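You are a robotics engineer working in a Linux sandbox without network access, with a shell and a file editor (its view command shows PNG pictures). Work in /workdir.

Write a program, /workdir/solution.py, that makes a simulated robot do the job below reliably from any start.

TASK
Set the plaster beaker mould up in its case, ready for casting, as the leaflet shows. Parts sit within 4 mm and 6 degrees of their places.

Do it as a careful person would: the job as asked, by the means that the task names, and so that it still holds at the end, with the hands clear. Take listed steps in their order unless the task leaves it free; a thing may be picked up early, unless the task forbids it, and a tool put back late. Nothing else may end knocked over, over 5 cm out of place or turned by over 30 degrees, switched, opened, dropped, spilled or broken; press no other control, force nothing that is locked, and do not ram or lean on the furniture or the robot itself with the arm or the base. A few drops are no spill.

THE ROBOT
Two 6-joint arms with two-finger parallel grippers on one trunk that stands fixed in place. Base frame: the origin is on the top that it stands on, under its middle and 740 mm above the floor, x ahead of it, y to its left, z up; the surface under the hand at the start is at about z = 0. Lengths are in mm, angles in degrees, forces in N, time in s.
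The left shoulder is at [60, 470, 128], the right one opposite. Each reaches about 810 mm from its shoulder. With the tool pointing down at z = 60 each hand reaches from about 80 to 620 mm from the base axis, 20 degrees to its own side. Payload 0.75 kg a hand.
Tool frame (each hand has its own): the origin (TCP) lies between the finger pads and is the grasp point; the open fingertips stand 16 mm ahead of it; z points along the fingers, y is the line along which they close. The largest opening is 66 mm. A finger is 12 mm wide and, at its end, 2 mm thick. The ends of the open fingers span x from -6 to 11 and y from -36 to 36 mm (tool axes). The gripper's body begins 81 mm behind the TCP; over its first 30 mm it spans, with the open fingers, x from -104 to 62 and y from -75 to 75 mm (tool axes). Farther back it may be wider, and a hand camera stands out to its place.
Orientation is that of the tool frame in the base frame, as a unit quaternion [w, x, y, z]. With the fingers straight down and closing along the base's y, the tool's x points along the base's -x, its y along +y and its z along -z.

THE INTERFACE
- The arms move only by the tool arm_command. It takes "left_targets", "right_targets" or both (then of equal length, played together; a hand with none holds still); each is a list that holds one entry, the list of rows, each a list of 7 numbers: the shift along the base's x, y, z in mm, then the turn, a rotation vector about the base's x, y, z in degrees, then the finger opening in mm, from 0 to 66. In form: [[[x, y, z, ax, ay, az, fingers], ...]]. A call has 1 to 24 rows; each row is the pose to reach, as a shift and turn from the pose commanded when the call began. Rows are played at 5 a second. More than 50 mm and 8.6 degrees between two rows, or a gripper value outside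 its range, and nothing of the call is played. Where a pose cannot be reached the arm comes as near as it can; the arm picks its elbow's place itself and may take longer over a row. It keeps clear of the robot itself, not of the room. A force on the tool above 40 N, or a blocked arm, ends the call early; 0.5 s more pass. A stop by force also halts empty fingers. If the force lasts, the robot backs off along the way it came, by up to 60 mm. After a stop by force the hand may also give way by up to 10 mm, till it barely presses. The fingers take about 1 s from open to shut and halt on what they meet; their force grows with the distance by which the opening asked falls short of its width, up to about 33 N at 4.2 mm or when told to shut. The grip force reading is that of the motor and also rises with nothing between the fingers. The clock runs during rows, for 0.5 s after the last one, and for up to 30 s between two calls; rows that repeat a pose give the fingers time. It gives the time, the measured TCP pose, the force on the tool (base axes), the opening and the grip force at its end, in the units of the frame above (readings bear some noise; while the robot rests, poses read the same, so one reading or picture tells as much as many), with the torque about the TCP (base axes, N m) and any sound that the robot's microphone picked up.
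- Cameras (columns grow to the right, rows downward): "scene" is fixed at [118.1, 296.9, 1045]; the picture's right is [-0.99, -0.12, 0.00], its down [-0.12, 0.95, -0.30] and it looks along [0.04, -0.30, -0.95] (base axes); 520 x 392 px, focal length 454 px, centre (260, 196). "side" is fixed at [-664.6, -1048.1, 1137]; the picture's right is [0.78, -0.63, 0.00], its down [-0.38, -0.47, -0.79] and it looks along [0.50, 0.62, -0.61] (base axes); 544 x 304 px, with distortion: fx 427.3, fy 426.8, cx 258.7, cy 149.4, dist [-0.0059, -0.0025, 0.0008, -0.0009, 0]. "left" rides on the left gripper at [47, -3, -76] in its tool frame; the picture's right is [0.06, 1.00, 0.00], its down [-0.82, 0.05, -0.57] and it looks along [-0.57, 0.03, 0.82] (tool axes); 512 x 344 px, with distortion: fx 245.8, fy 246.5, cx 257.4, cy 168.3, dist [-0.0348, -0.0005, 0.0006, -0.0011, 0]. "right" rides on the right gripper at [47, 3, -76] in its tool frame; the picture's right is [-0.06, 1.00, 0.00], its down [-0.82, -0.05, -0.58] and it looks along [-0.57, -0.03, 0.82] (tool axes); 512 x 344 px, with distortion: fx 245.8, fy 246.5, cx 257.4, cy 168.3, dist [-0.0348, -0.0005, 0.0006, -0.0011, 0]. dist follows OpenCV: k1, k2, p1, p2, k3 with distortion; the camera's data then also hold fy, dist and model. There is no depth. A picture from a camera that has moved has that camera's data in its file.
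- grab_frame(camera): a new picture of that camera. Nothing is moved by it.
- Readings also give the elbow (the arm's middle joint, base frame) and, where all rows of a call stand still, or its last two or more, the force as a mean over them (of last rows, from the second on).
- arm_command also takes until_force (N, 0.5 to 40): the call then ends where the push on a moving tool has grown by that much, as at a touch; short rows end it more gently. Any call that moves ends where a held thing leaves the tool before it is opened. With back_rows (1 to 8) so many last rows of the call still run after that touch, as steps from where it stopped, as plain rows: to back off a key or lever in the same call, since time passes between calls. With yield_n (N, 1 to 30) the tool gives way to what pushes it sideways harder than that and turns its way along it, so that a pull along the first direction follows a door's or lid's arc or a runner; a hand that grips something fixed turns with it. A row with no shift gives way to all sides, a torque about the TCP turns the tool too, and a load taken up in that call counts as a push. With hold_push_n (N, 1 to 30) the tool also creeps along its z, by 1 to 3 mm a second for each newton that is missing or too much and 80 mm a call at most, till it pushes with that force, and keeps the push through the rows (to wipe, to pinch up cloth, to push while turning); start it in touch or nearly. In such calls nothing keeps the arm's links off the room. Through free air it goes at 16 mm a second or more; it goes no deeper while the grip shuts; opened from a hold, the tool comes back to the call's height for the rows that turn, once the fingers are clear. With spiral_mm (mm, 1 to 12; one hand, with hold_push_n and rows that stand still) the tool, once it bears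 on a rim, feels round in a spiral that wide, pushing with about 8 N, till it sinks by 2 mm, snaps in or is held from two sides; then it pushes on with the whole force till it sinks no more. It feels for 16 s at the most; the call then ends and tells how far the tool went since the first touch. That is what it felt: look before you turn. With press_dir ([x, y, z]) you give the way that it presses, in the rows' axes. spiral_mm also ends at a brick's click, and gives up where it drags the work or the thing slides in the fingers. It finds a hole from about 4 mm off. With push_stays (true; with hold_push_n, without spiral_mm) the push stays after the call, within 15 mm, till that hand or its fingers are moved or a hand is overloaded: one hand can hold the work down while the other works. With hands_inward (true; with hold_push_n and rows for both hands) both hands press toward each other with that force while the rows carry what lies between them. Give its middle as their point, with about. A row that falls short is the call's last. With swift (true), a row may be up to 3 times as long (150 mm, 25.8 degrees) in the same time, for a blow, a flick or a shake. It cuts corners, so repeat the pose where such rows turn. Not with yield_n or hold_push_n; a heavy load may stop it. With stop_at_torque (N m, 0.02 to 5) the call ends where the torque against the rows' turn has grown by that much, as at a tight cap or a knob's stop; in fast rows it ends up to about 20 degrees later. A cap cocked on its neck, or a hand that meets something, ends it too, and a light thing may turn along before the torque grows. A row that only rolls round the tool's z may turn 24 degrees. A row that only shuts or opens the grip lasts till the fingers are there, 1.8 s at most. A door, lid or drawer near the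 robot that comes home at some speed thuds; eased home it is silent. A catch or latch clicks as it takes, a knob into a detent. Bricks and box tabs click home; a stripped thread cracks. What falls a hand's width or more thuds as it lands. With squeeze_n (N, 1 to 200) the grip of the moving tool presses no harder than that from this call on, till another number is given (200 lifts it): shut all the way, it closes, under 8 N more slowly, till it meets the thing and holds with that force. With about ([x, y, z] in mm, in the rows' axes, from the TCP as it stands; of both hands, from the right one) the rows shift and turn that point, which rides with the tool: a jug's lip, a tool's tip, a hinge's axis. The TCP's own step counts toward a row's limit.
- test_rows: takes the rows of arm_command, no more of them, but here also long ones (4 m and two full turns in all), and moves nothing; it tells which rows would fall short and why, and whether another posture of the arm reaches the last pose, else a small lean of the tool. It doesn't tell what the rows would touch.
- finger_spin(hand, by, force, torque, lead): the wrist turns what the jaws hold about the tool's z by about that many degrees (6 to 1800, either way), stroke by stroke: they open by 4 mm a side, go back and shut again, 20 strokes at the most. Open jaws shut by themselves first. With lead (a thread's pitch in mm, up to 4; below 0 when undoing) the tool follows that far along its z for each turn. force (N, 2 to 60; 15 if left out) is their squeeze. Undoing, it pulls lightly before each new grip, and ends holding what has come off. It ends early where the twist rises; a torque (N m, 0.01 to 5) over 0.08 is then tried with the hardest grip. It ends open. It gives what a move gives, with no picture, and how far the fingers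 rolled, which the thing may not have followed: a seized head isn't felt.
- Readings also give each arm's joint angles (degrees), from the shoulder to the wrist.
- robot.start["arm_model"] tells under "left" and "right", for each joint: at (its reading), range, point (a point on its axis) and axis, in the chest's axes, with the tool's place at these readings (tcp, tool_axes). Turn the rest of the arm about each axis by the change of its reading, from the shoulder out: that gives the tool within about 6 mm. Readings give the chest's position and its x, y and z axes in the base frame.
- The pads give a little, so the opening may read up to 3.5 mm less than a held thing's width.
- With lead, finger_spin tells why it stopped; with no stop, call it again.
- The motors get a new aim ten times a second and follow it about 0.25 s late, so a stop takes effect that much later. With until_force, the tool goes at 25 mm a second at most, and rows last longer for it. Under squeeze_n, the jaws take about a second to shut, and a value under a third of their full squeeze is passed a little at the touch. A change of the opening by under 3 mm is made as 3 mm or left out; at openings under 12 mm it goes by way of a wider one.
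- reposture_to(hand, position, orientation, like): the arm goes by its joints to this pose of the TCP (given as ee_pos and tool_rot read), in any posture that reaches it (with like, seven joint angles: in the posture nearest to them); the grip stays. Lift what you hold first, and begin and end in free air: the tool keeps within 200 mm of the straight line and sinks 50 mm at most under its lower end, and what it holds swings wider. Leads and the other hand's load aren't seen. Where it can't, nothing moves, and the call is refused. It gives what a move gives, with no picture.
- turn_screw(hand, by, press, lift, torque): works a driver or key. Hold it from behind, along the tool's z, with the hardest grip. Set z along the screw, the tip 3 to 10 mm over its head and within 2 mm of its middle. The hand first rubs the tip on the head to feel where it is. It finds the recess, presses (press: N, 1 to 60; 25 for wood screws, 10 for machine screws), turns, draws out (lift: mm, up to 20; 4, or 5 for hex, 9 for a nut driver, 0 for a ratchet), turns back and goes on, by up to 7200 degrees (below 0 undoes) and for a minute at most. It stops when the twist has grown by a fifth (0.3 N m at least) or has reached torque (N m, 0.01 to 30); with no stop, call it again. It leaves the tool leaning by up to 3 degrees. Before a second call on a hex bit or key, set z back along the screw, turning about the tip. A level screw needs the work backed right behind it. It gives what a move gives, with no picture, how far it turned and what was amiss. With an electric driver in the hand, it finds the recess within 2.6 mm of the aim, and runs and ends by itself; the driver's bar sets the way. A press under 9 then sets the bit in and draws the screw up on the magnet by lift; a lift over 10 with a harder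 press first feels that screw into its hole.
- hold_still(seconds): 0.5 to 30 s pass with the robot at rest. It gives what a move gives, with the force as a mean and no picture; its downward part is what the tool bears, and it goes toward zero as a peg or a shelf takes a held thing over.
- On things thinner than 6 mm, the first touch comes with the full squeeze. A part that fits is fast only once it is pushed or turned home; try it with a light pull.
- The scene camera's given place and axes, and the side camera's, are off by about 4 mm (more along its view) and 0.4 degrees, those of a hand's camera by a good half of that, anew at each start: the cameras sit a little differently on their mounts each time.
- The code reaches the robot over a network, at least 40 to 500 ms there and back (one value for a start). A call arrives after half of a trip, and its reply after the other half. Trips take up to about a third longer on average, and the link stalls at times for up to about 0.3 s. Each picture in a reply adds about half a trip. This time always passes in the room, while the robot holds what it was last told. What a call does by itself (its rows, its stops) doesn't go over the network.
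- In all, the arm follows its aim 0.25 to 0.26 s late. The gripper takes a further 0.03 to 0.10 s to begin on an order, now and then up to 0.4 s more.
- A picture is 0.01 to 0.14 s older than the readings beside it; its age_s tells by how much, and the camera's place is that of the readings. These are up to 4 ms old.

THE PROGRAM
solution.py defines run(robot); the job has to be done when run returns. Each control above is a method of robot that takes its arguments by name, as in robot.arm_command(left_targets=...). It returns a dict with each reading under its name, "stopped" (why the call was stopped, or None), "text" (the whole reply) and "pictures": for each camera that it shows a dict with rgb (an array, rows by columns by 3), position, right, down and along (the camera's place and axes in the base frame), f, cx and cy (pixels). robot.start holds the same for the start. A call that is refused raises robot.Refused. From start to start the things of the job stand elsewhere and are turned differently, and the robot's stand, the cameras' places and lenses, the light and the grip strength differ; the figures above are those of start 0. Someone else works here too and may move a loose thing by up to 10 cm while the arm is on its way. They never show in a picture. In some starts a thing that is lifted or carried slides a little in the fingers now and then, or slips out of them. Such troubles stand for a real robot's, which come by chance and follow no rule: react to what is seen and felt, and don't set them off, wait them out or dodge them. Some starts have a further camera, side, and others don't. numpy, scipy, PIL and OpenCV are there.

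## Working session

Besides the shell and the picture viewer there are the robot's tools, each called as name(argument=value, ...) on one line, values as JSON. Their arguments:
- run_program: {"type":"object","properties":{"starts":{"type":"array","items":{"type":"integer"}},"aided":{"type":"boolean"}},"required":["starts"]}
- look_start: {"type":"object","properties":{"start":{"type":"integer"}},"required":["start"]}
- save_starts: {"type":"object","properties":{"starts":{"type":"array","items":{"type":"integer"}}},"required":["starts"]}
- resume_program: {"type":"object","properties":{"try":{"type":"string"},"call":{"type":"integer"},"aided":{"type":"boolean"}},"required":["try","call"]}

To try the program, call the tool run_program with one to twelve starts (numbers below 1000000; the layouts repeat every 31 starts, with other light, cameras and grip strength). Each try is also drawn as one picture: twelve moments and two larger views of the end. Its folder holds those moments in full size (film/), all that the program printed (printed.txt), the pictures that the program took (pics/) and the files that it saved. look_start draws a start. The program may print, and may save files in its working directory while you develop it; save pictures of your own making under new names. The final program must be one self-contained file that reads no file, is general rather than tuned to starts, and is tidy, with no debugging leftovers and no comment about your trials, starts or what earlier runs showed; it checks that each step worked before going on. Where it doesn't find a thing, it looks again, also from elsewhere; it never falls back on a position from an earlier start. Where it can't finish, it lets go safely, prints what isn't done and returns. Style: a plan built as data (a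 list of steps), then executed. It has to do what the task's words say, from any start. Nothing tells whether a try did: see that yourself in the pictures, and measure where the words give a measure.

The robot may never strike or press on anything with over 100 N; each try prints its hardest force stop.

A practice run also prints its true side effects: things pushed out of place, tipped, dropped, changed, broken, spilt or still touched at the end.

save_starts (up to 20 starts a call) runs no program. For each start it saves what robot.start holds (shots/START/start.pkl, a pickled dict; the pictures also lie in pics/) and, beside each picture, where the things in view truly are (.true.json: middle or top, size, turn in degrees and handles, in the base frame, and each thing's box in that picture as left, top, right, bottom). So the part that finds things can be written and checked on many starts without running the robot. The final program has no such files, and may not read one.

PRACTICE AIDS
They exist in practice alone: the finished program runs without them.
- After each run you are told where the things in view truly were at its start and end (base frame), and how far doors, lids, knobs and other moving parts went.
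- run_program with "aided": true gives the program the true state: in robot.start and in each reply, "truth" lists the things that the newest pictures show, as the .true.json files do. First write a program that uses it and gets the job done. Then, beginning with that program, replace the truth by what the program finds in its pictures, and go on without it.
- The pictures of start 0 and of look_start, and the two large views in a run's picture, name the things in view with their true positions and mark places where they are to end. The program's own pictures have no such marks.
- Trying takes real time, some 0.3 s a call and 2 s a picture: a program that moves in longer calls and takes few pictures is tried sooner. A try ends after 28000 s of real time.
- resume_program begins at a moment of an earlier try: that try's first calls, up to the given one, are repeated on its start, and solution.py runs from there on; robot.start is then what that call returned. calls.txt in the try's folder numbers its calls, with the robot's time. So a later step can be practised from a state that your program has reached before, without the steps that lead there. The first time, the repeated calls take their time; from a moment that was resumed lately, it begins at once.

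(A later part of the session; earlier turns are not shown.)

```bash
cd /workdir && cat src/f_job.py
```

```text
# ---------------------------------------------------------------- the job

@dataclass(frozen=True, eq=False)
class Step:
    what: str
    kind: Kind
    seat: np.ndarray     # in the frame of the case, whose y points away from the robot


COLLAR_LEVEL = FLOOR + SIDE_HEIGHT
PLAN = [
    Step('the foot piece into the recess', FOOT, standing(0, 0, 0, FLOOR - PEG_HEIGHT)),
    Step('the near side piece into the case', SIDE, standing(0, 0, 0, FLOOR)),
    Step('the right side piece into the case', SIDE, standing(0, 0, 90, FLOOR)),
    Step('the far side piece into the case', SIDE, standing(0, 0, 180, FLOOR)),
    Step('the left side piece into the case', SIDE, standing(0, 0, 270, FLOOR)),
    Step('the near collar half onto the keys', COLLAR, standing(0, 0, 0, COLLAR_LEVEL)),
    Step('the far collar half onto the keys', COLLAR, standing(0, 0, 180, COLLAR_LEVEL)),
    Step('the band onto the shoulders', BAND, standing(0, 0, 0, FLOOR + SHOULDER_HEIGHT)),
    Step('the filling cup into the collar', CUP, standing(0, 0, 0, COLLAR_LEVEL + COLLAR_HEIGHT - SPIGOT_HEIGHT)),
]
SETBACKS_A_STEP, MOVES_A_STEP = 10, 6
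VIGOURS = (1, 1.3, 1.7, 1, 2.2, 0.6, 1.5)
SEARCH_POINTS = [(10, -240), (10, 240), (130, 0), (400, 0), *itertools.product((200, 430), (-400, -200, 200, 400))]


def sits_at(part, seat):
    """Whether a part in the case is at a seat, with a margin to the task's 4 mm and 6 degrees."""
    middle = part.kind.shape.middle
    error, period = inverse(seat) @ part.pose, part.kind.period or 1e-3
    twisted = (yaw_of(error) + period / 2) % period - period / 2
    return np.linalg.norm(carry(error, middle) - middle) < 3.2 and np.hypot(lean_of(error), twisted) < 4


class Job:
    def __init__(self, robot):
        self.robot, self.world = robot, World(robot.start)
        self.arms = [Arm(robot, self.world, side) for side in SHOULDERS]
        self.planner = Planner(self.world, self.arms)
        self.seated, self.watcher = {}, None
        self.started = self.calibrated = False

    # ---- seeing

    def snap(self, name):
        return self.world.take_in(name, self.robot.grab_frame(camera=name)['pictures'][name])

    def views(self, arm):
        """New views from an arm's camera and from a watching one."""
        return {looker.side: self.snap(looker.side) for looker in (arm, self.watcher) if looker}

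    def inspect(self, name, barred=()):
        """Gives a new view, after dropping from the world what is no longer there and looking for what is missing."""
        world, view = self.world, self.snap(name)
        matches = world.track(view, name)
        if name == 'scene' and matches[world.case].bad:
            world.loosen(world.case, ON_TABLE * (30, 30, 1, 1, 1, 8))
            matches = world.track(view, name, world.case)
        elif name != 'scene' and matches[world.case].samples > 150 and matches[world.case].sharp < 0.55:
            world.doubt(world.hands[name])
            matches = world.track(view, name)
        for thing, match in matches.items():
            if match.bad and (name == 'scene' or match.samples > 80) and not thing.parent and thing is not world.case:
                world.forget(thing)
        if world.missing:
            world.find_missing(view, name, barred)
            world.track(view, name)
        return view

    def survey(self):
        """Finds everything: from above, and with the hands' cameras what is hidden there or in doubt."""
        world = self.world
        overview = self.inspect('scene', barred=world.lost_at)
        likeliest = sorted(SEARCH_POINTS, key=lambda point: -world.unexplained(overview, point))
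        for x, y in world.lost_at + likeliest if world.missing else ():
            arm = self.arms[0 if y > 0 else 1]
            if self.reach(arm, [joints for _, joints in self.planner.viewpoints(arm, (x, y, 30), 200)]):
                self.inspect(arm.side)
                self.travel(arm, PARKED[arm.side])
            if not world.missing:
                break
        if world.missing:
            self.inspect('scene')
        for part in world.missing:
            if part.last_seen:
                self.search_case(part)
        if world.missing:
            raise Setback('not found: ' + ', '.join(thing.kind.name for thing in world.missing))

    def round_the_case(self, arm):
        """Postures from which a hand sees the case from several sides, in the order of its wrist's roll."""
        postures = self.planner.round_about(arm, carry(self.world.case.place, (0, 0, RIM)), 170)
        return sorted(postures, key=lambda posture: posture[5])

    def search_case(self, part):
        """Looks for a lost part on the case, till two views in a row agree on it."""
        for arm in self.arms:
            confirmed = False
            for joints in self.round_the_case(arm):
                if not confirmed and self.reach(arm, [joints]):
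                    view = self.snap(arm.side)
                    match = self.world.track(view, arm.side)[part]
                    confirmed = match.good
                    if match.seen and not confirmed:
                        self.world.forget(part)
                    if part.pose is None:
                        self.world.find_on_case(view, arm.side, part)
            self.travel(arm, PARKED[arm.side])
            if confirmed:
                return
        if part.pose is not None:
            self.world.forget(part)

    def look_closely(self, part):
        """Finds a fallen part anew with a hand's camera, which shows how it lies."""
        middle = part.middle
        arm = self.arms[0 if middle[1] > 0 else 1]
        for joints in self.planner.round_about(arm, middle, 190):
            if self.reach(arm, [joints]):
                if part.pose is not None:
                    self.world.forget(part)
                self.inspect(arm.side)
                if part.pose is not None:
                    return self.withdraw()
        raise Setback(f'the fallen {part.kind.name} is not seen well')

    def calibrate(self):
        """Each hand looks at the case from several sides, which shows the errors of its arm."""
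        for arm in self.arms:
            for joints in self.round_the_case(arm):
                if self.reach(arm, [joints]):
                    self.inspect(arm.side)
            self.travel(arm, PARKED[arm.side])
        self.calibrated = True

    def check_free(self, arm, part):
        """Looks whether a part that no hand holds is where it is thought to be, and after a loss which way up."""
        world, views, freedom = self.world, self.views(arm), np.ones(6) if part.parent else ON_TABLE
        if not world.refit(views, part, [freedom, 4 * freedom]).good:
            world.forget(part)
            raise Setback(f'the {part.kind.name} is not where it was')
        for name, view in views.items():
            if part.last_seen and part.kind in UNDERSIDES and world.mend_way_up(view, name, part):
                raise Setback(f'the {part.kind.name} is the other way up')

    def check_held(self, arm, strict=True):
        """Looks how the load sits in the fingers now."""
        world, part = self.world, arm.load
        if not arm.gripping:
            raise Setback(f'the {part.kind.name} is not in the fingers')
        spreads, pivot = np.outer((1, 3, 7), IN_FINGERS), arm.hand.place @ FINGER_TIP
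        if world.refit(self.views(arm), part, spreads, pivot).sharp < 0.33 and strict:
            raise Setback(f'the {part.kind.name} sits oddly in the fingers')

    # ---- moving

    def reach(self, arm, postures):
        """Takes an arm to the first of some postures to which it has a clear way; tells whether there is one."""
        for joints in postures[:6]:
            stops = self.planner.route(arm, joints)
            if stops:
                arm.swing(stops)
                return True
        return False

    def travel(self, arm, joints):
        if not self.reach(arm, [joints]):
            raise Setback(f'the {arm.side} arm has no clear way')

    def watch(self, transfer):
        """Posts the idle hand where its camera sees the seat, if it can get to such a place."""
        idle = next(arm for arm in self.arms if arm is not transfer.arm)
        if self.reach(idle, self.planner.watchpoints(idle, transfer)):
            self.watcher = idle

    def pick(self, transfer):
        arm, part, grip = transfer.arm, transfer.part, transfer.grip
        handling, tip = HANDLING[part.kind], FINGER_TIP[:3, 3]
        arm.opening = opening_for(transfer.width)
        self.travel(arm, arm.hand.joints_for(above(part.kind, part.place, grip, 30)))
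        self.check_free(arm, part)
        arm.slide([above(part.kind, part.place, grip, 8)])
        self.check_free(arm, part)
        arm.trim(above(part.kind, part.place, grip, 8), tip, 1.5)
        deeper = 0.0
        for repeat in range(4):
            arm.slide([shift(z=-deeper) @ part.place @ grip], pace=8, learn=False)
            short = -arm.miss(part.place @ grip, tip)[2]
            if not 2 < abs(short) < 7:
                break
            if repeat:
                deeper += 0.6 * short
        if short > 4:
            raise Setback(f'the fingers do not get round the {part.kind.name}')
        arm.trim(part.place @ grip, tip, 0.8)
        arm.set_fingers(0, squeeze_n=handling.squeeze)
        lift = handling.way_in.approach[-1][2] + 10 if part.parent else 25
        self.world.put(part, arm.hand, part.place)
        self.world.loosen(part, (0.4, 0.4, 0.1, 1.3, 0.5, 1), part.place @ shift(*part.kind.base.mean(0)))
        arm.load, arm.width = part, transfer.width
        arm.lift(lift)
        self.check_held(arm)

    def scoop_up(self, part, scoop):
        arm = scoop.arm
        arm.opening = WIDEST
        self.travel(arm, arm.hand.joints_for(scoop.stops[0]))
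        self.check_free(arm, part)
        scoop = replace(scoop, source=part.place)
        _, before, under, around = scoop.stops
        for tool in (before, before, under):
            arm.slide([shift(z=-4) @ tool], pace=8, learn=False)
        steep = max(scoop.steepness - 3, 48)
        arm.sweep([scoop.tool(share * (steep - 8), 6 + 4 * share) for share in eased(16)])
        arm.set_fingers(42)
        arm.slide([scoop.tool(steep, 10, 26, 42), around], pace=4, learn=False)
        arm.set_fingers(0, squeeze_n=HANDLING[SIDE].squeeze)
        self.world.put(part, arm.hand, arm.hand.place @ scoop.held)
        self.world.loosen(part, 3 * IN_FINGERS, arm.hand.place)
        arm.load, arm.width = part, HANDLING[SIDE].width
        arm.lift(30)
        self.check_held(arm, strict=False)

    def stand_up(self, part):
        """Stands a lying side piece on the table; first shoves it to where a hand can get under it."""
        for _ in range(4):
            scoop = self.planner.scoop(part, part.place)
            if scoop:
                self.scoop_up(part, scoop)
                return self.place(self.planner.way_down(scoop.arm))
            shove = self.planner.shove(part)
            if not shove:
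                break
            shove.arm.opening = WIDEST
            self.travel(shove.arm, shove.arm.hand.joints_for(shove.tools[0]))
            shove.arm.slide(shove.tools[1:2], learn=False)
            shove.arm.sweep(shove.tools[1:])
            self.world.put(part, None, shove.move @ part.place)
            self.withdraw()
            self.look_closely(part)
        raise Setback('no hand can get under the fallen side piece')

    def lower(self, transfer, stops, vigour, bias):
        """Takes the load down through some stops, and looks where it has got to."""
        shifts = swaying(transfer.offsets.mean(0), np.multiply(stops, (vigour, vigour, 1, vigour)) + (*bias, 0, 0))
        transfer.arm.steer([transfer.tool(offset) for offset in shifts], transfer.lead)
        self.check_held(transfer.arm, strict=bool(transfer.bed))

    def sink(self, transfer, vigour, bias):
        """Lowers the load into its seat; tells whether it got there, or stopped or tipped on something."""
        *stages, last = transfer.way_in.stages
        for stops in stages:
            self.lower(transfer, stops, vigour, bias)
            if transfer.offsets[:, 2].max() > stops[-1][2] + 5.5 or transfer.lean > 3:
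                return False
        self.lower(transfer, last, vigour, bias)
        if 1.6 < transfer.offsets[:, 2].mean() < 6 and transfer.lean < 3:
            self.lower(transfer, [(0, 0, -5, 1.2)], vigour, bias)
        return transfer.offsets[:, 2].mean() < 2.4

    def place(self, transfer):
        """Sets the load down. Where it catches and tips, the next try keeps toward its low side."""
        arm, part, approach = transfer.arm, transfer.part, transfer.way_in.approach
        self.travel(arm, arm.hand.joints_for(transfer.tool(approach[0])))
        if arm.gripping:
            self.watch(transfer)
        self.check_held(arm, strict=bool(transfer.bed))
        bias, leeway = np.zeros(2), 1 if transfer.bed else 3
        for vigour in VIGOURS:
            arm.slide([transfer.tool(offset) for offset in approach[1:]])
            self.check_held(arm, strict=bool(transfer.bed))
            miss = arm.miss(transfer.tool(approach[-1]), transfer.lead) / leeway
            if np.hypot(*miss[:2]) < 4 and miss[2] < 6 and np.linalg.norm(miss[3:]) < 2:
                arm.trim(transfer.tool(approach[-1]), transfer.lead, 0.8 * leeway)
                if self.sink(transfer, vigour, bias) or not transfer.bed:
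                    return self.release(transfer)
                bias = 0.5 * bias + np.clip(20 * (inverse(transfer.goal()) @ part.place)[:2, 2], -1, 1)
            arm.lift(approach[-2][2] + 4 - transfer.offsets[:, 2].min())
        raise Setback(f'the {part.kind.name} does not go into its place')

    def release(self, transfer):
        arm, part, world = transfer.arm, transfer.part, self.world
        arm.set_fingers(arm.hand.opening + 12)
        arm.load = None
        world.put(part, transfer.bed, transfer.goal())
        for thing in world.known:
            if transfer.bed and transfer.bed in (thing, thing.parent):
                world.loosen(thing, (0.6, 0.6, 0.05, 0.05, 0.05, 0.3))
        arm.lift(carry(part.place, part.kind.shape.corners)[:, 2].max() + 30 - (arm.hand.place @ FINGER_TIP)[2, 3])
        self.check_free(arm, part)

    def withdraw(self):
        """Leaves both hands empty and parked, whatever they were at."""
        self.watcher = None
        for arm in sorted(self.arms, key=lambda arm: bool(arm.load)):
            if arm.load and not arm.gripping:
                arm.set_fingers(max(arm.hand.opening, arm.width) + 12)
                self.world.forget(arm.load)
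                arm.load = None
            if abs(arm.hand.joints - PARKED[arm.side]).max() > 5:
                arm.lift(min(190 - arm.hand.place[2, 3], 64))
                if arm.load:
                    self.place(self.planner.way_down(arm))
                    return self.withdraw()
                self.travel(arm, PARKED[arm.side])

    def let_go(self):
        """Lowers whatever is still held onto what lies under it, and opens the hand."""
        for arm in self.arms:
            if arm.load:
                arm.slide([shift(z=-self.planner.room_below(arm)) @ arm.hand.place], learn=False)
                arm.set_fingers(arm.hand.opening + 12)
                self.world.put(arm.load, None, arm.load.place)
                arm.load = None
            arm.lift(80)

    def start(self):
        """Learns how the hands' cameras sit, and takes the arms out of the view from above."""
        for arm in self.arms:
            self.world.fit_fingers(self.world.take_in(arm.side, self.robot.start['pictures'][arm.side]), arm.side)
            arm.anchor()
            arm.swing(raised(arm.side, arm.hand.joints, 350, 420)[1:] + [PARKED[arm.side]])
        self.started = True

    def candidates(self, step):
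        """The parts to choose from for a step: one that is astray in the case comes first, and a fallen one last."""
        parts = [thing for thing in self.world.known if thing.kind is step.kind and thing not in self.seated.values()]
        return [part for part in parts if part.parent] or [part for part in parts if not part.rest.tipped] or parts

    def attempt(self, step):
        """Brings a part to the step's seat, by way of the table if one arm cannot do it alone."""
        if not self.started:
            self.start()
        if not self.calibrated:
            self.withdraw()
            self.survey()
            self.calibrate()
        for _ in range(MOVES_A_STEP):
            self.withdraw()
            self.survey()
            parts = self.candidates(step)
            if parts[0].rest.tipped and parts[0].found_by == 'scene':
                self.look_closely(parts[0])
            elif parts[0].rest.tipped and step.kind is SIDE:
                self.stand_up(parts[0])
            else:
                transfer = self.planner.transfer(parts, step.seat)
                self.pick(transfer)
                self.place(transfer)
                if transfer.bed and sits_at(transfer.part, step.seat):
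                    self.seated[step] = transfer.part
                    return
        raise Setback(f'the {step.kind.name} does not stay in its place')

    def persist(self, action, *arguments):
        """Tries an action again after each setback; tells whether it came to its end."""
        for _ in range(SETBACKS_A_STEP):
            try:
                action(*arguments)
                return True
            except (Setback, self.robot.Refused) as trouble:
                print(f'Setback: {trouble}')
        return False


def run(robot):
    job = Job(robot)
    for step in PLAN:
        if not job.persist(job.attempt, step):
            break
    if not job.persist(job.withdraw):
        job.persist(job.let_go)
    for step in PLAN:
        print('Done:' if step in job.seated else 'NOT done:', step.what)
```

```bash
cd /workdir && cat src/a_geometry.py
```

```text
"""Sets the plaster beaker mould up in its case, as its leaflet shows.

The parts are found by fitting their shapes to the cameras' pictures. One Kalman
filter keeps their poses together with the errors of both arms and all cameras,
so that a part can be brought to its place more finely than the arms read.
Lengths are in mm and angles in degrees; a pose is a 4 x 4 matrix, and a twist
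is a shift followed by a rotation vector.
"""
import itertools
from dataclasses import astuple, dataclass, replace
from functools import cached_property
from operator import itemgetter

import cv2
import numpy as np
from scipy.spatial import ConvexHull
from scipy.spatial.transform import Rotation

RADIAN = np.pi / 180
first = itemgetter(0)


class Setback(Exception):
    """Something is not as expected; the step is to be taken up afresh."""


# ---------------------------------------------------------------- poses

def shift(x=0.0, y=0.0, z=0.0):
    pose = np.eye(4)
    pose[:3, 3] = x, y, z
    return pose


def turn(axis, angle):
    pose = np.eye(4)
    i, j = {'x': (1, 2), 'y': (2, 0), 'z': (0, 1)}[axis]
    pose[i, i] = pose[j, j] = np.cos(angle * RADIAN)
    pose[j, i] = np.sin(angle * RADIAN)
    pose[i, j] = -pose[j, i]
    return pose


def standing(x, y, yaw, z=0.0):
    return shift(x, y, z) @ turn('z', yaw)


def pose_from(rotation, position):
    pose = shift(*position)
    pose[:3, :3] = rotation
    return pose


def from_twist(twist):
    return pose_from(cv2.Rodrigues(np.asarray(twist[3:], float) * RADIAN)[0], twist[:3])


def to_twist(pose):
    return np.r_[pose[:3, 3], Rotation.from_matrix(pose[:3, :3]).as_rotvec(degrees=True)]


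def inverse(pose):
    return pose_from(pose[:3, :3].T, -pose[:3, :3].T @ pose[:3, 3])


def carry(pose, points):
    return np.asarray(points) @ pose[:3, :3].T + pose[:3, 3]


def adjoint(pose):
    """Matrix that rewrites a small twist from this pose's frame into its parent's."""
    matrix = np.zeros((6, 6))
    x, y, z = pose[:3, 3] * RADIAN
    matrix[:3, :3] = matrix[3:, 3:] = pose[:3, :3]
    matrix[:3, 3:] = np.array([[0, -z, y], [z, 0, -x], [-y, x, 0]]) @ pose[:3, :3]
    return matrix


def yaw_of(pose):
    return np.arctan2(pose[1, 0], pose[0, 0]) / RADIAN


def lean_of(pose):
    return np.arccos(np.clip(pose[2, 2], -1, 1)) / RADIAN


def unit(vectors):
    return vectors / np.maximum(np.linalg.norm(vectors, axis=-1, keepdims=True), 1e-9)


def ramp(value, low, high):
    return np.clip((value - low) / (high - low), 0, 1)


# ---------------------------------------------------------------- shapes

class Shape:
    """A solid of quads, lofted through rings of points that run anticlockwise.

    A loft that ends on its first ring is a tube; any other gets two lids.
    """

    def __init__(self, *lofts):
        corners, quads = [], []
        for loft in lofts:
            tube = np.array_equal(loft[0], loft[-1])
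            rings = np.array(loft[:-1] if tube else loft, float)
            count, size = rings.shape[:2]
            index = sum(map(len, corners)) + np.arange(count * size).reshape(count, size)
            corners.append(rings.reshape(-1, 3))
            for i in range(len(loft) - 1):
                low, high = index[i], index[(i + 1) % count]
                quads += zip(low, np.roll(low, -1), np.roll(high, -1), high)
            if not tube:
                for lid in (index[-1], index[0, ::-1]):
                    quads += [(lid[k], lid[k + 1], lid[-2 - k], lid[-1 - k]) for k in range(size // 2 - 1)]
        self.corners, self.quads = np.vstack(corners), np.array(quads)
        self.triangles = np.vstack([self.quads[:, [0, 1, 2]], self.quads[:, [0, 2, 3]]])
        a, b, c, d = self.corners[self.quads.T]
        self.normals = unit(np.cross(c - a, d - b))
        face = {(quad[k - 1], quad[k]): f for f, quad in enumerate(quads) for k in range(4)}
        edges = np.array([(i, j, f, face[j, i]) for (i, j), f in face.items() if i < j])
        flatness = (self.normals[edges[:, 2]] * self.normals[edges[:, 3]]).sum(1)
        self.edges = edges[flatness < 0.9999]
        self.sharp = flatness[flatness < 0.9999] < 0.8
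        self.low, self.high = self.corners.min(0), self.corners.max(0)
        self.middle = (self.low + self.high) / 2

    @cached_property
    def hull(self):
        """The planes of its convex hull."""
        planes = ConvexHull(self.corners).equations
        return planes[np.unique(np.round(planes[:, :3] * 5), axis=0, return_index=True)[1]]

    @cached_property
    def skin(self):
        """Points about a centimetre apart all over it."""
        points = [self.corners]
        for a, b, c, d in self.corners[self.quads]:
            along, across = (2 + int(np.linalg.norm(end - a) / 13) for end in (b, d))
            points.append(np.linspace(np.linspace(a, b, along), np.linspace(d, c, along), across).reshape(-1, 3))
        points = np.vstack(points)
        return points[np.unique(np.round(points / 7), axis=0, return_index=True)[1]]


class Obstacles:
    """Solids, each given as a shape and a pose, for judging clearances."""

    def __init__(self, solids):
        planes = [shape.hull @ inverse(pose) for shape, pose in solids]
        self.planes = np.vstack(planes).astype(np.float32)
        self.starts = np.cumsum([0] + [len(some) for some in planes[:-1]])

    def gap(self, solids):
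        """About the least distance from other solids to these; below 0 where they overlap."""
        points = np.vstack([carry(pose, shape.skin) for shape, pose in solids]).astype(np.float32)
        heights = self.planes[:, :3] @ points.T + self.planes[:, 3:]
        return np.maximum.reduceat(heights, self.starts).min()


def ring(outline, z):
    return np.c_[outline, np.full(len(outline), z)]


def arc(radius, start, end, count):
    angles = np.linspace(start, end, count) * RADIAN
    return radius * np.c_[np.cos(angles), np.sin(angles)]


def circle(radius, count=32):
    return arc(radius, 0, 360, count + 1)[:-1]


def oblong(x0, x1, y0, y1):
    return np.array([[x1, y0], [x1, y1], [x0, y1], [x0, y0]], float)


def square(half):
    return oblong(-half, half, -half, half)


def rounded_square(half, radius):
    centres = oblong(-1, 1, -1, 1)[[1, 2, 3, 0]] * (half - radius)
    return np.vstack([centre + arc(radius, 90 * k, 90 * k + 90, 6) for k, centre in enumerate(centres)])


def block(x0, x1, y0, y1, z0, z1):
    return [ring(oblong(x0, x1, y0, y1), z) for z in (z0, z1)]


def turned(profile, centre=(0, 0), count=32):
    return [ring(circle(radius, count) + centre, z) for radius, z in profile]


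def side_section(outer, cavity):
    return np.vstack([np.linspace((-outer, -outer), (outer, -outer), 9), arc(cavity, -45, -135, 9)])


def collar_section():
    notch = np.vstack([(47.5, 0), arc(20.5, 0, -180, 17), (-47.5, 0)])
    return np.vstack([np.c_[notch[::-1, 0], np.full(len(notch), -47.5)], notch])


def case_loft():
    def wall(inset, z):
        return ring(rounded_square(87.7 - inset, 4 - inset), z)

    def pocket(z):
        return ring(rounded_square(POCKET, 0.02), z)

    recess = arc(17.4, 7.5, 352.5, 24)
    quarter = arc(2.9, 0, 90, 5)
    return ([wall(2.9 - x, 2.9 - y) for x, y in quarter[::-2]]
            + [wall(2.9 - x, RIM - 2.9 + y) for x, y in quarter]
            + [pocket(RIM), pocket(FLOOR), ring(recess, FLOOR), ring(recess, FLOOR - 9)])


@dataclass(frozen=True, eq=False)
class Kind:
    """A kind of thing. The origin of a mould part lies on the mould's axis, at its bottom."""
    name: str
    shape: Shape
    paint: str            # its colour class in a picture
    top: np.ndarray       # outline of its top face
    base: np.ndarray      # outline of a section low down
    period: int           # the turn after which it looks the same; 0 if it is round

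    @cached_property
    def like_turns(self):
        return [turn('z', yaw) for yaw in range(0, 360, self.period or 30)]


RIM, FLOOR, POCKET = 62.0, 28.0, 53.0
SHOULDER_HEIGHT, SIDE_HEIGHT, COLLAR_HEIGHT, PEG_HEIGHT, SPIGOT_HEIGHT = 65.3, 84.7, 24.0, 8.0, 13.2

CASE = Kind('case', Shape(case_loft()), 'plaster', ring(square(86), RIM), ring(square(86), 2), 90)
CASE_WALL = Shape(block(-88, 88, POCKET, 88, 0, RIM))
FOOT = Kind('foot piece',
            Shape(turned([(15, 0), (15, 8), (25.2, 8), (25.2, 21), (19.2, 21), (19.2, 26)])),
            'plaster', ring(circle(25), 21), ring(circle(25), 8), 0)
SIDE = Kind('side piece',
            Shape([ring(side_section(*size), z) for *size, z in
                   [(51.7, 25.6, 0), (51.7, 31.15, 65.3), (47.5, 31.151, 65.3), (47.5, 32.8, 84.7)]],
                  *[turned([(5.15, 84.69), (2.7, 90.8)], (x, -39.9), 12) for x in (-24, 24)]),
            'plaster', ring(side_section(47.5, 32.8), 84.7), ring(side_section(51.7, 25.6), 2), 360)
COLLAR = Kind('collar half', Shape([ring(collar_section(), z) for z in (0, 24)]),
              'plaster', ring(collar_section(), 24), ring(collar_section(), 2), 360)
BAND_OUTLINE = np.array([(54, -54), (54, -6.5), (83.5, -6.5), (83.5, 6.5), (54, 6.5), (54, 54)])
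BAND_OUTLINE = np.vstack([BAND_OUTLINE, -BAND_OUTLINE])
BAND = Kind('band',
            Shape([ring(square(half), z) for half, z in
                   [(53.6, 0.3), (53.6, 31.7), (48.8, 31.7), (48.8, 0.3), (53.6, 0.3)]],
                  block(53.6, 83.7, -6.7, 6.7, 9.7, 31.6), block(-83.7, -53.6, -6.7, 6.7, 9.7, 31.6)),
            'blue', ring(BAND_OUTLINE, 32), ring(BAND_OUTLINE, 12), 180)
CUP = Kind('filling cup',
           Shape(turned([(18.5, 0), (18.8, 13.2), (25.1, 13.2), (28.7, 50), (25.2, 50),
                         (23.1, 21.6), (16.4, 15.7), (16.4, 0), (18.5, 0)])),
           'red', ring(circle(28.7), 50), ring(circle(25), 14), 0)
LEAFLET_FACE = np.array([(213, -97, 0), (213, 79, 251), (-213, 79, 251), (-213, -97, 0)], float)
LEAFLET = Kind('leaflet', Shape([LEAFLET_FACE + (0, 3, 0), LEAFLET_FACE]),
               'plaster', LEAFLET_FACE, LEAFLET_FACE, 360)


class Rest:
    """A way in which a kind of thing rests on level ground: upright, or tipped by an angle about one of its axes."""

    def __init__(self, kind, axis='x', tipped=0.0):
        corners = carry(turn(axis, tipped), kind.shape.corners)
        low, high = corners.min(0), corners.max(0)
        self.kind, self.tipped, self.period = kind, tipped, 360 if tipped % 180 else kind.period
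        self.pose = shift(*-(low + high)[:2] / 2, -low[2]) @ turn(axis, tipped)
        corners = carry(self.pose, kind.shape.corners)
        outline = kind.shape.corners[ConvexHull(corners[:, :2] * (1 + 1e-4 * corners[:, 2:])).vertices]
        self.top, self.base = (carry(self.pose, outline if tipped else own) for own in (kind.top, kind.base))


# Upright first, and then the ways in which a thing may lie after a fall, those that are soonest mended first.
RESTS = {kind: [Rest(kind)] + [Rest(kind, *way) for way in ways] for kind, ways in {
    LEAFLET: [], CASE: [], BAND: [], SIDE: [('x', 90), ('x', -93.45)],
    CUP: [('x', 84.4), ('x', 180)], FOOT: [('x', 90), ('x', 180)],
    COLLAR: [('y', 90), ('y', -90), ('x', 90), ('x', -90), ('x', 180)]}.items()}

# What tells the underside of a part from its top, where their outlines are alike: a peg, or sockets.
UNDERSIDES = {FOOT: Shape(turned([(15, -0.1), (15, 0)])),
              COLLAR: Shape(*[turned([(6.4, -0.1), (6.4, 0)], centre, 12)
                              for centre in ((-39.9, -24), (-24, -39.9), (24, -39.9), (39.9, -24))])}

# The robot, as far as it hides or may touch things. A finger is given from its inner tip face.
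FINGER_SECTIONS = [(-79, -22, 22, 5, 31), (-58, -29, 30, 4.5, 31), (-43, -28, 31, 4, 29), (-31, -21, 21.5, 3.5, 24),
                   (-19, -16, 17, 2.5, 18), (0, -9.5, 13, 0.8, 10), (18.8, -3, 9, -0.6, 2.2)]
FINGERS = {side: Shape([ring(oblong(x0, x1, *sorted((side * y0, side * y1))), z)
                        for z, x0, x1, y0, y1 in FINGER_SECTIONS]) for side in (-1, 1)}
FINGER_TIP = shift(2.5, 0, 16)
PINCH = Shape(block(-3, 8, -1, 1, 6, 16)), np.eye(4)
FINGER_EDGE = np.array([(15.5, 16.82, -19.2), (7.7, 1.09, 18.4), (7.45, 0.08, 16.1), (-1.6, 0, 16), (-16, 3.96, -24.2)])
GRIPPER_BLOCKS = [(-27, 24, -78, 78, -107, -78), (24, 63, -14, 14, -102, -74), (-112, -30, -24, 24, -146, -97),
                  (-38, 34, -32, 32, -235, -105)]
GRIPPER = [Shape(block(*size)) for size in GRIPPER_BLOCKS]
FOREARM = Shape(block(-30, 30, -36, 36, -30, 300))
UPPER_ARM = [Shape(block(-22, 22, -30, 30, 0, 330)), Shape(block(0, 85, -48, 48, 250, 335))]
ARM_BASE = [Shape(block(*size)) for size in [(-100, 100, -45, 45, -128, -106), (-45, 45, -100, 100, -128, -106),
                                             (-78, 78, -78, 78, -128, -106), (-190, 60, -58, 58, -128, -50),
                                             (-48, 48, -55, 55, -50, 40)]]
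MAST = [(Shape(block(-48, 48, -48, 48, 0, 60)), np.eye(4)),
        (Shape(block(-32, 32, -32, 32, 0, 500)), shift(0, 0, 60) @ turn('y', -21))]
TABLE = Shape(block(-1000, 1500, -1500, 1500, -500, 0)), np.eye(4)
DOWN = turn('y', 180)
```

```bash
cd /workdir && cat src/c_world.py
```

```text
# ---------------------------------------------------------------- kinematics

SHOULDERS = {'left': np.array([60.0, 470, 128]), 'right': np.array([60.0, -470, 128])}
JOINT_AXES = 'zyyzyz'
LINKS = [shift(), shift(), shift(60, 0, 300), shift(0, 0, 300), shift(), shift()]
HAND_LENGTH = 199.8
JOINTS_LOW = np.array([-165, -95, 23, -100, 14, -166])
JOINTS_HIGH = np.array([165, 64, 168, 100, 119, 166])


def joint_frames(side, joints):
    """The frame behind each joint, and last the tool's."""
    frames = [shift(*SHOULDERS[side])]
    for link, axis, angle in zip(LINKS, JOINT_AXES, joints):
        frames.append(frames[-1] @ link @ turn(axis, angle))
    return frames[1:] + [frames[-1] @ shift(z=HAND_LENGTH)]


def tool_at(side, joints):
    return joint_frames(side, joints)[-1]


def joint_twists(frames):
    return np.array([adjoint(frame)[:, 3 + 'xyz'.index(axis)] for frame, axis in zip(frames, JOINT_AXES)]).T


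def joints_for(side, tool):
    """Joint angles with the elbow up; beyond its reach the arm is stretched toward the pose."""
    wrist = tool[:3, 3] - HAND_LENGTH * tool[:3, 2] - SHOULDERS[side]
    upper, lower, offset = np.hypot(60, 300), 300, np.arctan2(60, 300)
    bend = np.arccos(np.clip((wrist @ wrist - upper ** 2 - lower ** 2) / (2 * upper * lower), -1, 1))
    rise = np.arctan2(np.hypot(*wrist[:2]), wrist[2]) - np.arctan2(lower * np.sin(bend), upper + lower * np.cos(bend))
    arm = np.array([np.arctan2(wrist[1], wrist[0]), rise - offset, bend + offset]) / RADIAN
    hand = (turn('z', arm[0]) @ turn('y', arm[1] + arm[2])).T @ tool
    return np.r_[arm, np.arctan2(hand[1, 2], hand[0, 2]) / RADIAN, lean_of(hand),
                 np.arctan2(hand[2, 1], -hand[2, 0]) / RADIAN]


def from_shoulders(point):
    """The level distances of a point from the nearer and the farther shoulder."""
    return sorted(np.hypot(*(shoulder[:2] - point[:2])) for shoulder in SHOULDERS.values())


def gripper_solids(tool, opening):
    return ([(shape, tool @ shift(y=side * opening / 2)) for side, shape in FINGERS.items()]
            + [(shape, tool) for shape in GRIPPER])


def within_limits(joints, margin=0.0):
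    return bool(((joints > JOINTS_LOW + margin) & (joints < JOINTS_HIGH - margin)).all())


# ---------------------------------------------------------------- what is known of the room

# How freely a thing moves, along and round each axis.
ON_TABLE = np.array([1, 1, 0.03, 0.03, 0.03, 1])
IN_FINGERS = np.array([0.8, 0.15, 1.2, 0.35, 1.5, 0.6])


class Node:
    """A frame that the filter estimates, relative to its parent or to the base."""

    def __init__(self, span, parent=None, pose=None):
        self.span, self.parent, self.pose = span, parent, pose

    def locate(self, change):
        """Its pose in the base frame after a change of the state, and its twist per further change."""
        pose, gain = self.parent.locate(change) if self.parent else (np.eye(4), np.zeros((6, len(change))))
        pose = pose @ self.pose @ from_twist(change[self.span])
        gain[:, self.span] += adjoint(pose)
        return pose, gain

    def commit(self, change):
        if self.pose is not None:
            self.pose = self.pose @ from_twist(change[self.span])

    @property
    def place(self):
        return self.parent.place @ self.pose if self.parent else self.pose


class Thing(Node):
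    """A part, the case or the leaflet; its pose is None while it is not found."""

    def __init__(self, span, kind):
        super().__init__(span)
        self.kind, self.last_seen, self.found_by = kind, None, None

    @property
    def middle(self):
        return carry(self.place, self.kind.shape.middle)

    @property
    def rest(self):
        ups = np.array([(self.place @ like)[2, :3] for like in self.kind.like_turns])
        return max(RESTS[self.kind], key=lambda rest: (ups @ rest.pose[2, :3]).max())


class Hand:
    """An arm's true tool frame. It differs from the read one by errors of the arm's foot and
    joints, which stay, and by a small remainder that changes with the posture."""

    ERRORS = [6, 3, 2.5, 0.3, 0.35, 0.05] + [1, 0.5, 0.5, 2.8, 2, 1.8] + [0.35] * 3 + [0.08] * 3

    def __init__(self, span, side):
        self.span, self.side = span, side
        self.errors = np.zeros(18)
        self.joints, self.opening, self.joints_seen = None, None, None

    def frames(self, joints, errors=None):
        errors = self.errors if errors is None else errors
        foot = shift(*SHOULDERS[self.side]) @ from_twist(errors[:6]) @ shift(*-SHOULDERS[self.side])
        frames = [foot @ frame for frame in joint_frames(self.side, joints + errors[6:12])]
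        frames[-1] = frames[-1] @ from_twist(errors[12:])
        return frames

    def locate(self, change):
        frames = self.frames(self.joints, self.errors + change[self.span])
        gain = np.zeros((6, len(change)))
        gain[:, self.span] = np.hstack([adjoint(shift(*SHOULDERS[self.side])), joint_twists(frames),
                                        adjoint(frames[-1])])
        return frames[-1], gain

    def commit(self, change):
        self.errors = self.errors + change[self.span]

    @property
    def place(self):
        return self.frames(self.joints)[-1]

    def joints_for(self, tool):
        """The joint readings at which the tool is truly at this pose."""
        foot = shift(*SHOULDERS[self.side]) @ from_twist(self.errors[:6]) @ shift(*-SHOULDERS[self.side])
        return joints_for(self.side, inverse(foot) @ tool @ inverse(from_twist(self.errors[12:]))) - self.errors[6:12]

    def solids(self, joints=None, opening=None):
        """The fingers, then the gripper, then the arm's links."""
        frames = self.frames(self.joints if joints is None else joints)
        return (gripper_solids(frames[-1], self.opening if opening is None else opening)
                + [(FOREARM, frames[2])] + [(shape, frames[1]) for shape in UPPER_ARM])


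FIXTURES = MAST + [(shape, shift(*shoulder)) for shape in ARM_BASE for shoulder in SHOULDERS.values()]


class World:
    """Kalman filter over both arms, the cameras and the things."""

    def __init__(self, start):
        self.covariance = np.zeros((0, 0))
        self.hands = {side: Hand(self._extend(Hand.ERRORS), side) for side in SHOULDERS}
        self.read(start)
        self.cameras = {'scene': Node(self._extend([3, 3, 6, 0.3, 0.3, 0.3]), None,
                                      camera_pose(start['pictures']['scene']))}
        self.mounts = {}
        for side, hand in self.hands.items():
            self.mounts[side] = inverse(hand.place) @ camera_pose(start['pictures'][side])
            self.cameras[side] = Node(self._extend([1.7, 1.7, 3.2, 0.2, 0.2, 0.2]), hand, self.mounts[side])
        kinds = [LEAFLET, CASE, BAND, CUP, FOOT] + [SIDE] * 4 + [COLLAR] * 2
        self.things = [Thing(self._extend([1] * 6), kind) for kind in kinds]
        self.leaflet, self.case = self.things[:2]

    def _extend(self, sigmas):
        size = len(self.covariance)
        self.covariance = np.diag(np.r_[np.diag(self.covariance), np.square(sigmas)])
        return slice(size, size + len(sigmas))

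    def read(self, reply):
        for side, hand in self.hands.items():
            w, x, y, z = reply[f'{side}_tool_rot']
            tool = pose_from(Rotation.from_quat([x, y, z, w]).as_matrix(), reply[f'{side}_ee_pos'])
            hand.joints, hand.opening = joints_for(side, tool), reply[f'{side}_width']

    @property
    def known(self):
        return [thing for thing in self.things if thing.pose is not None]

    @property
    def missing(self):
        return [thing for thing in self.things if thing.pose is None]

    @property
    def lost_at(self):
        return [thing.last_seen for thing in self.missing if thing.last_seen]

    def put(self, thing, parent, place):
        """Starts a thing's estimate anew, at a pose in the base frame."""
        thing.parent, thing.pose = parent, inverse(parent.place) @ place if parent else place
        self.covariance[thing.span], self.covariance[:, thing.span] = 0, 0

    def loosen(self, thing, sigmas, frame=None):
        """Allows that a thing has moved by about so much, along and round a frame's axes: by default, level ones."""
        gain = adjoint(inverse(thing.place) @ (shift(*thing.middle) if frame is None else frame)) * sigmas
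        self.covariance = self.covariance.copy()
        self.covariance[thing.span, thing.span] += gain @ gain.T

    def doubt(self, hand):
        """Allows that an arm's errors are not as they were learnt."""
        self.covariance[hand.span, hand.span] += 0.25 * np.diag(np.square(Hand.ERRORS))

    def forget(self, thing):
        thing.last_seen, thing.parent, thing.pose = tuple(thing.middle[:2]), None, None

    def solids(self, camera, without=()):
        """All that may hide something, as this camera has it before it."""
        solids = [(thing.kind.shape, thing.place) for thing in self.known if thing not in without] + FIXTURES
        for hand in self.hands.values():
            solids += hand.solids()[:2 if camera.parent is hand else None]
        return [(shape, inverse(camera.place) @ pose) for shape, pose in solids]

    def unexplained(self, view, point):
        """How much of the table round a point is covered in a view from above, and not by a known thing."""
        eye = inverse(self.cameras['scene'].place)
        cells = carry(eye, ring(np.mgrid[-120:121:20, -120:121:20].reshape(2, -1).T + point, 0))
        known = [(thing.kind.shape, thing.place) for thing in self.known] + FIXTURES
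        explained = Blockers([(shape, eye @ pose) for shape, pose in known]).hide(cells)
        return (~explained & (read_at(view.paint['plaster'], view.project(cells)) > -0.5)).mean()

    def take_in(self, name, picture):
        """Notes where a picture was taken from, and gives its view."""
        if name in self.hands:
            self.hands[name].joints = joints_for(name, camera_pose(picture) @ inverse(self.mounts[name]))
        for hand in self.hands.values():
            moved = np.inf if hand.joints_seen is None else np.linalg.norm(hand.joints - hand.joints_seen)
            kept, hand.joints_seen = 0.97 * np.exp(-moved / 40), hand.joints
            rest = slice(hand.span.stop - 6, hand.span.stop)
            hand.errors[12:] *= kept
            self.covariance[rest] *= kept
            self.covariance[:, rest] *= kept
            self.covariance[rest, rest] += (1 - kept ** 2) * np.diag(np.square(Hand.ERRORS[12:]))
        return View(picture)

    def before(self, camera, node, change):
        """A node's pose before a camera, and its twist there per change of the state."""
        (eye, eye_gain), (pose, gain) = camera.locate(change), node.locate(change)
        return inverse(eye) @ pose, adjoint(inverse(pose)) @ (gain - eye_gain)

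    def _sight(self, view, camera, things, change):
        eye = camera.locate(change)[0]
        solids = [(shape, inverse(eye) @ camera.place @ pose) for shape, pose in self.solids(camera, self.known)]
        poses = {thing: inverse(eye) @ thing.locate(change)[0] for thing in self.known}
        if camera.parent:
            solids[len(FIXTURES):] = self.solids(camera, self.known)[len(FIXTURES):]
        blockers = Blockers(solids + [(thing.kind.shape, pose) for thing, pose in poses.items()])
        sighted = {thing: Edges.of_shape(view, thing.kind, poses[thing], blockers) for thing in things}
        return {thing: edges for thing, edges in sighted.items() if len(edges.points) >= 12}

    def _solve(self, camera, sighted, change, reaches):
        """Iterated Kalman update; gives the change of the state and the covariance after it."""
        misfit = np.diag(np.square([0.15, 0.15, 0.15, 0.1, 0.1, 0.1]))
        for reach in reaches:
            information, pull = np.zeros_like(self.covariance), np.zeros(len(change))
            for node, edges in sighted.items():
                pose, gain = self.before(camera, node, change)
                matrix, vector = edges.equations(pose, reach)
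                damp = np.linalg.inv(np.eye(6) + matrix @ misfit)
                information += gain.T @ damp @ matrix @ gain
                pull += gain.T @ damp @ vector
            after = np.linalg.solve(np.eye(len(change)) + self.covariance @ information, self.covariance)
            change = after @ (information @ change + pull)
        return change, (after + after.T) / 2

    def _seek(self, view, camera, sighted, change):
        """Widens the search for some nodes that move as one, if they are too uncertain for tracking."""
        lead = max(sighted, key=lambda node: len(sighted[node].points))
        frame, gain = self.before(camera, lead, change)
        spread = gain @ self.covariance @ gain.T
        middle = sighted[lead].points.mean(0)
        size = np.linalg.norm(sighted[lead].points - middle, axis=1).max()
        local = adjoint(shift(*-middle)) @ spread @ adjoint(shift(*-middle)).T
        doubt = np.sqrt(np.trace(local[:3, :3]) + np.trace(local[3:, 3:]) * (size * RADIAN) ** 2)
        if doubt * view.focal[0] / carry(frame, middle)[2] < 4:
            return change
        pairs = [(edges, self.before(camera, node, change)[0]) for node, edges in sighted.items()]
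        twist = seek(view, pairs, spread, frame)
        return change + self.covariance @ gain.T @ np.linalg.solve(spread + 1e-6 * np.eye(6), twist)

    def _commit(self, change, covariance):
        self.covariance = covariance
        for node in [*self.hands.values(), *self.cameras.values(), *self.things]:
            node.commit(change)

    def fit_fingers(self, view, side):
        """Learns from the fingers in a hand's picture how its camera sits."""
        camera, hand = self.cameras[side], self.hands[side]
        sighted = {hand: Edges.of_fingers(view, hand.opening)}
        change = self._seek(view, camera, sighted, np.zeros(len(self.covariance)))
        change, covariance = self._solve(camera, sighted, change, (4, 3, 2, 2))
        match = sighted[hand].match(self.before(camera, hand, change)[0])
        if match.sharp > 0.7:
            self._commit(change, covariance)
        return match.sharp > 0.7

    def track(self, view, name, doubted=None):
        """Fits the known things to a picture, and tells how well each of them matches.

        The doubted thing, or else the whole scene, is sought more widely first. Things
        that do not match are left out of the update.
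        """
        camera, none = self.cameras[name], np.zeros(len(self.covariance))
        things = [thing for thing in self.known if thing is not self.leaflet]
        matches = dict.fromkeys(self.things, Match())
        sighted, start = self._sight(view, camera, things, none), none
        room = {thing: edges for thing, edges in sighted.items()
                if not (doubted and doubted in (thing, thing.parent)) and not isinstance(thing.parent, Hand)}
        if room:
            start = self._seek(view, camera, room, start)
        if doubted in sighted:
            if room:
                start = self._solve(camera, self._sight(view, camera, room, start), start, (6, 4, 3))[0]
            start = self._seek(view, camera, {doubted: sighted[doubted]}, start)
        if start.any():
            sighted = self._sight(view, camera, things, start)
        while sighted:
            change = self._solve(camera, sighted, start, (6, 5, 4, 3))[0]
            sighted = self._sight(view, camera, sighted, change)
            change, covariance = self._solve(camera, sighted, change, (3, 2, 2))
            matches.update({thing: edges.match(self.before(camera, thing, change)[0])
                            for thing, edges in sighted.items()})
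            if not any(matches[thing].bad for thing in sighted):
                if any(matches[thing].good for thing in sighted):
                    self._commit(change, covariance)
                break
            sighted = {thing: edges for thing, edges in sighted.items() if not matches[thing].bad}
        return matches

    def _match(self, views, thing):
        """How well a thing matches, on average, in those of some views that show it."""
        none, matches = np.zeros(len(self.covariance)), []
        for name, view in views.items():
            for edges in self._sight(view, self.cameras[name], [thing], none).values():
                matches.append(astuple(edges.match(self.before(self.cameras[name], thing, none)[0])))
        return Match(*np.average(matches, 0, [match[0] for match in matches])) if matches else Match()

    def refit(self, views, thing, spreads, frame=None):
        """Tracks a thing that may have moved, in views given by their cameras' names.

        While it matches poorly, ever wider moves are tried, led by one view or the other. The best fit stays.
        """
        nodes = [self, *self.hands.values(), *self.cameras.values(), *self.things]

        def state():
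            return [dict(vars(node)) for node in nodes]

        def restore(saved):
            for node, values in zip(nodes, saved):
                vars(node).update(values)

        untouched, fits = state(), []
        for (width, sigmas), names in itertools.product(enumerate(spreads), itertools.permutations(views)):
            restore(untouched)
            self.loosen(thing, sigmas, frame)
            for name in names:
                self.track(views[name], name, thing)
            match = self._match(views, thing)
            if isinstance(thing.parent, Hand) and Obstacles([(thing.kind.shape, thing.pose)]).gap([PINCH]) > 0:
                restore(untouched)
                match = Match()
            fits.append((match.sharp + 0.3 * match.filled - 0.06 * width, match, state()))
            if match.sharp > 0.68:
                break
        _, match, best = max(fits, key=first)
        restore(best)
        return match

    def mend_way_up(self, view, name, thing):
        """Turns a thing's estimate over if a view shows that its top and underside are mixed up; tells whether so."""
        camera, over = self.cameras[name], thing.place @ shift(z=thing.kind.shape.high[2]) @ turn('y', 180)
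        facing = unit(camera.place[:3, 3] - thing.middle) @ thing.place[:3, 2]
        pose = inverse(camera.place) @ (over if facing > 0 else thing.place)
        marks = replace(thing.kind, shape=UNDERSIDES[thing.kind])
        match = Edges.of_shape(view, marks, pose, Blockers(self.solids(camera, [thing]))).match(pose)
        mixed_up = abs(facing) > 0.4 and match.seen and (match.sharp > 0.42) == (facing > 0)
        if mixed_up:
            self.put(thing, thing.parent, over)
        return mixed_up

    def find_missing(self, view, name, barred=()):
        """Searches a picture for the missing things, anywhere on the table. One that was lost may have fallen over."""
        camera = self.cameras[name]
        for kinds in ([LEAFLET], [CASE], [BAND, CUP, SIDE, COLLAR, FOOT]):
            wanted = [thing.kind for thing in self.missing if thing.kind in kinds]
            lost = [thing.kind for thing in self.missing if thing.kind in kinds and thing.last_seen]
            if not wanted:
                continue
            rests = [RESTS[kind][0] for kind in kinds if kind in wanted + [SIDE, COLLAR]]
            solids, offers = self.solids(camera), []
            taken = silhouette(view, solids)
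            for rest in rests + [rest for kind in kinds if kind in lost for rest in RESTS[kind][1:]]:
                for spot in scan(view, camera.place, rest, *search_grid(rest), taken, 6 + 2 * wanted.count(rest.kind)):
                    pose, merit = fit_resting(view, camera.place, rest, spot, solids)
                    allowed = all(np.hypot(*spot[:2, 3] - other) > 15 for other in barred)
                    if allowed and merit > (0.6 if rest.kind is LEAFLET else 1.22):
                        offers.append((merit - 0.25 * (rest.tipped == 180 and rest.kind in UNDERSIDES), rest, pose))
            claimed = [(thing.kind, thing.place) for thing in self.known if not isinstance(thing.parent, Hand)]
            for _, rest, pose in sorted(offers, key=first, reverse=True):
                if not any(overlap(rest.kind, pose, *other) for other in claimed):
                    claimed.append((rest.kind, pose))
                    thing = next((thing for thing in self.missing if thing.kind is rest.kind), None)
                    if thing:
                        self._found(thing, squared(rest.kind, pose), name)

    def find_on_case(self, view, name, thing):
        """Searches a close view for a lost part on the case's rim and on the floor of its pocket."""
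        camera, none = self.cameras[name], np.zeros(len(self.covariance))
        solids, unknown = self.solids(camera), np.ones(view.size[::-1], np.float32)
        for other, edges in self._sight(view, camera, self.known, none).items():
            for x, y in edges.project(self.before(camera, other, none)[0])[0].round().astype(int).tolist():
                cv2.circle(unknown, (x, y), 3, 0.3, -1)
        ridges = [blur(cv2.dilate(ridge * unknown, None), 1.5) for ridge in view.ridges()]
        offers = [(0.82, None)]
        for rest, (level, reach) in itertools.product(RESTS[thing.kind], ((RIM, 90), (FLOOR, 40))):
            for spot in scan_by_edges(view, camera.place, rest, self.case.place @ shift(z=level), reach, ridges):
                pose, merit = fit_resting(view, camera.place, rest, spot, solids)
                offers.append((merit - 0.1 * bool(rest.tipped), pose))
        pose = max(offers, key=first)[1]
        if pose is not None:
            self._found(thing, pose, name)

    def _found(self, thing, pose, name):
        self.put(thing, None, pose)
        self.loosen(thing, ON_TABLE * (4, 4, 1, 1, 1, 3))
        thing.found_by = name


def search_grid(rest):
    """The cells and the turns at which a resting thing is looked for."""
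    if rest.kind is LEAFLET:
        return np.mgrid[380:850:9, -500:500:9].reshape(2, -1).T, np.arange(-130, -49, 4)
    step = 5 if rest.kind is CASE else 3
    cells = np.mgrid[-100:660:step, -640:640:step].reshape(2, -1).T
    return cells, np.arange(0, rest.period or 1, 10 if rest.period == 360 else 5)


def overlap(kind, pose, other_kind, other_pose):
    """Whether two standing things would share their ground."""
    if LEAFLET in (kind, other_kind):
        return False
    one, other = [(kind.shape, pose)], [(other_kind.shape, other_pose)]
    return min(Obstacles(one).gap(other), Obstacles(other).gap(one)) < -3


def squared(kind, pose):
    """Of the case's like poses, the one in which its y points away from the robot."""
    if kind is not CASE:
        return pose
    return pose @ turn('z', -90 * np.round((yaw_of(pose) + 90) / 90))
```

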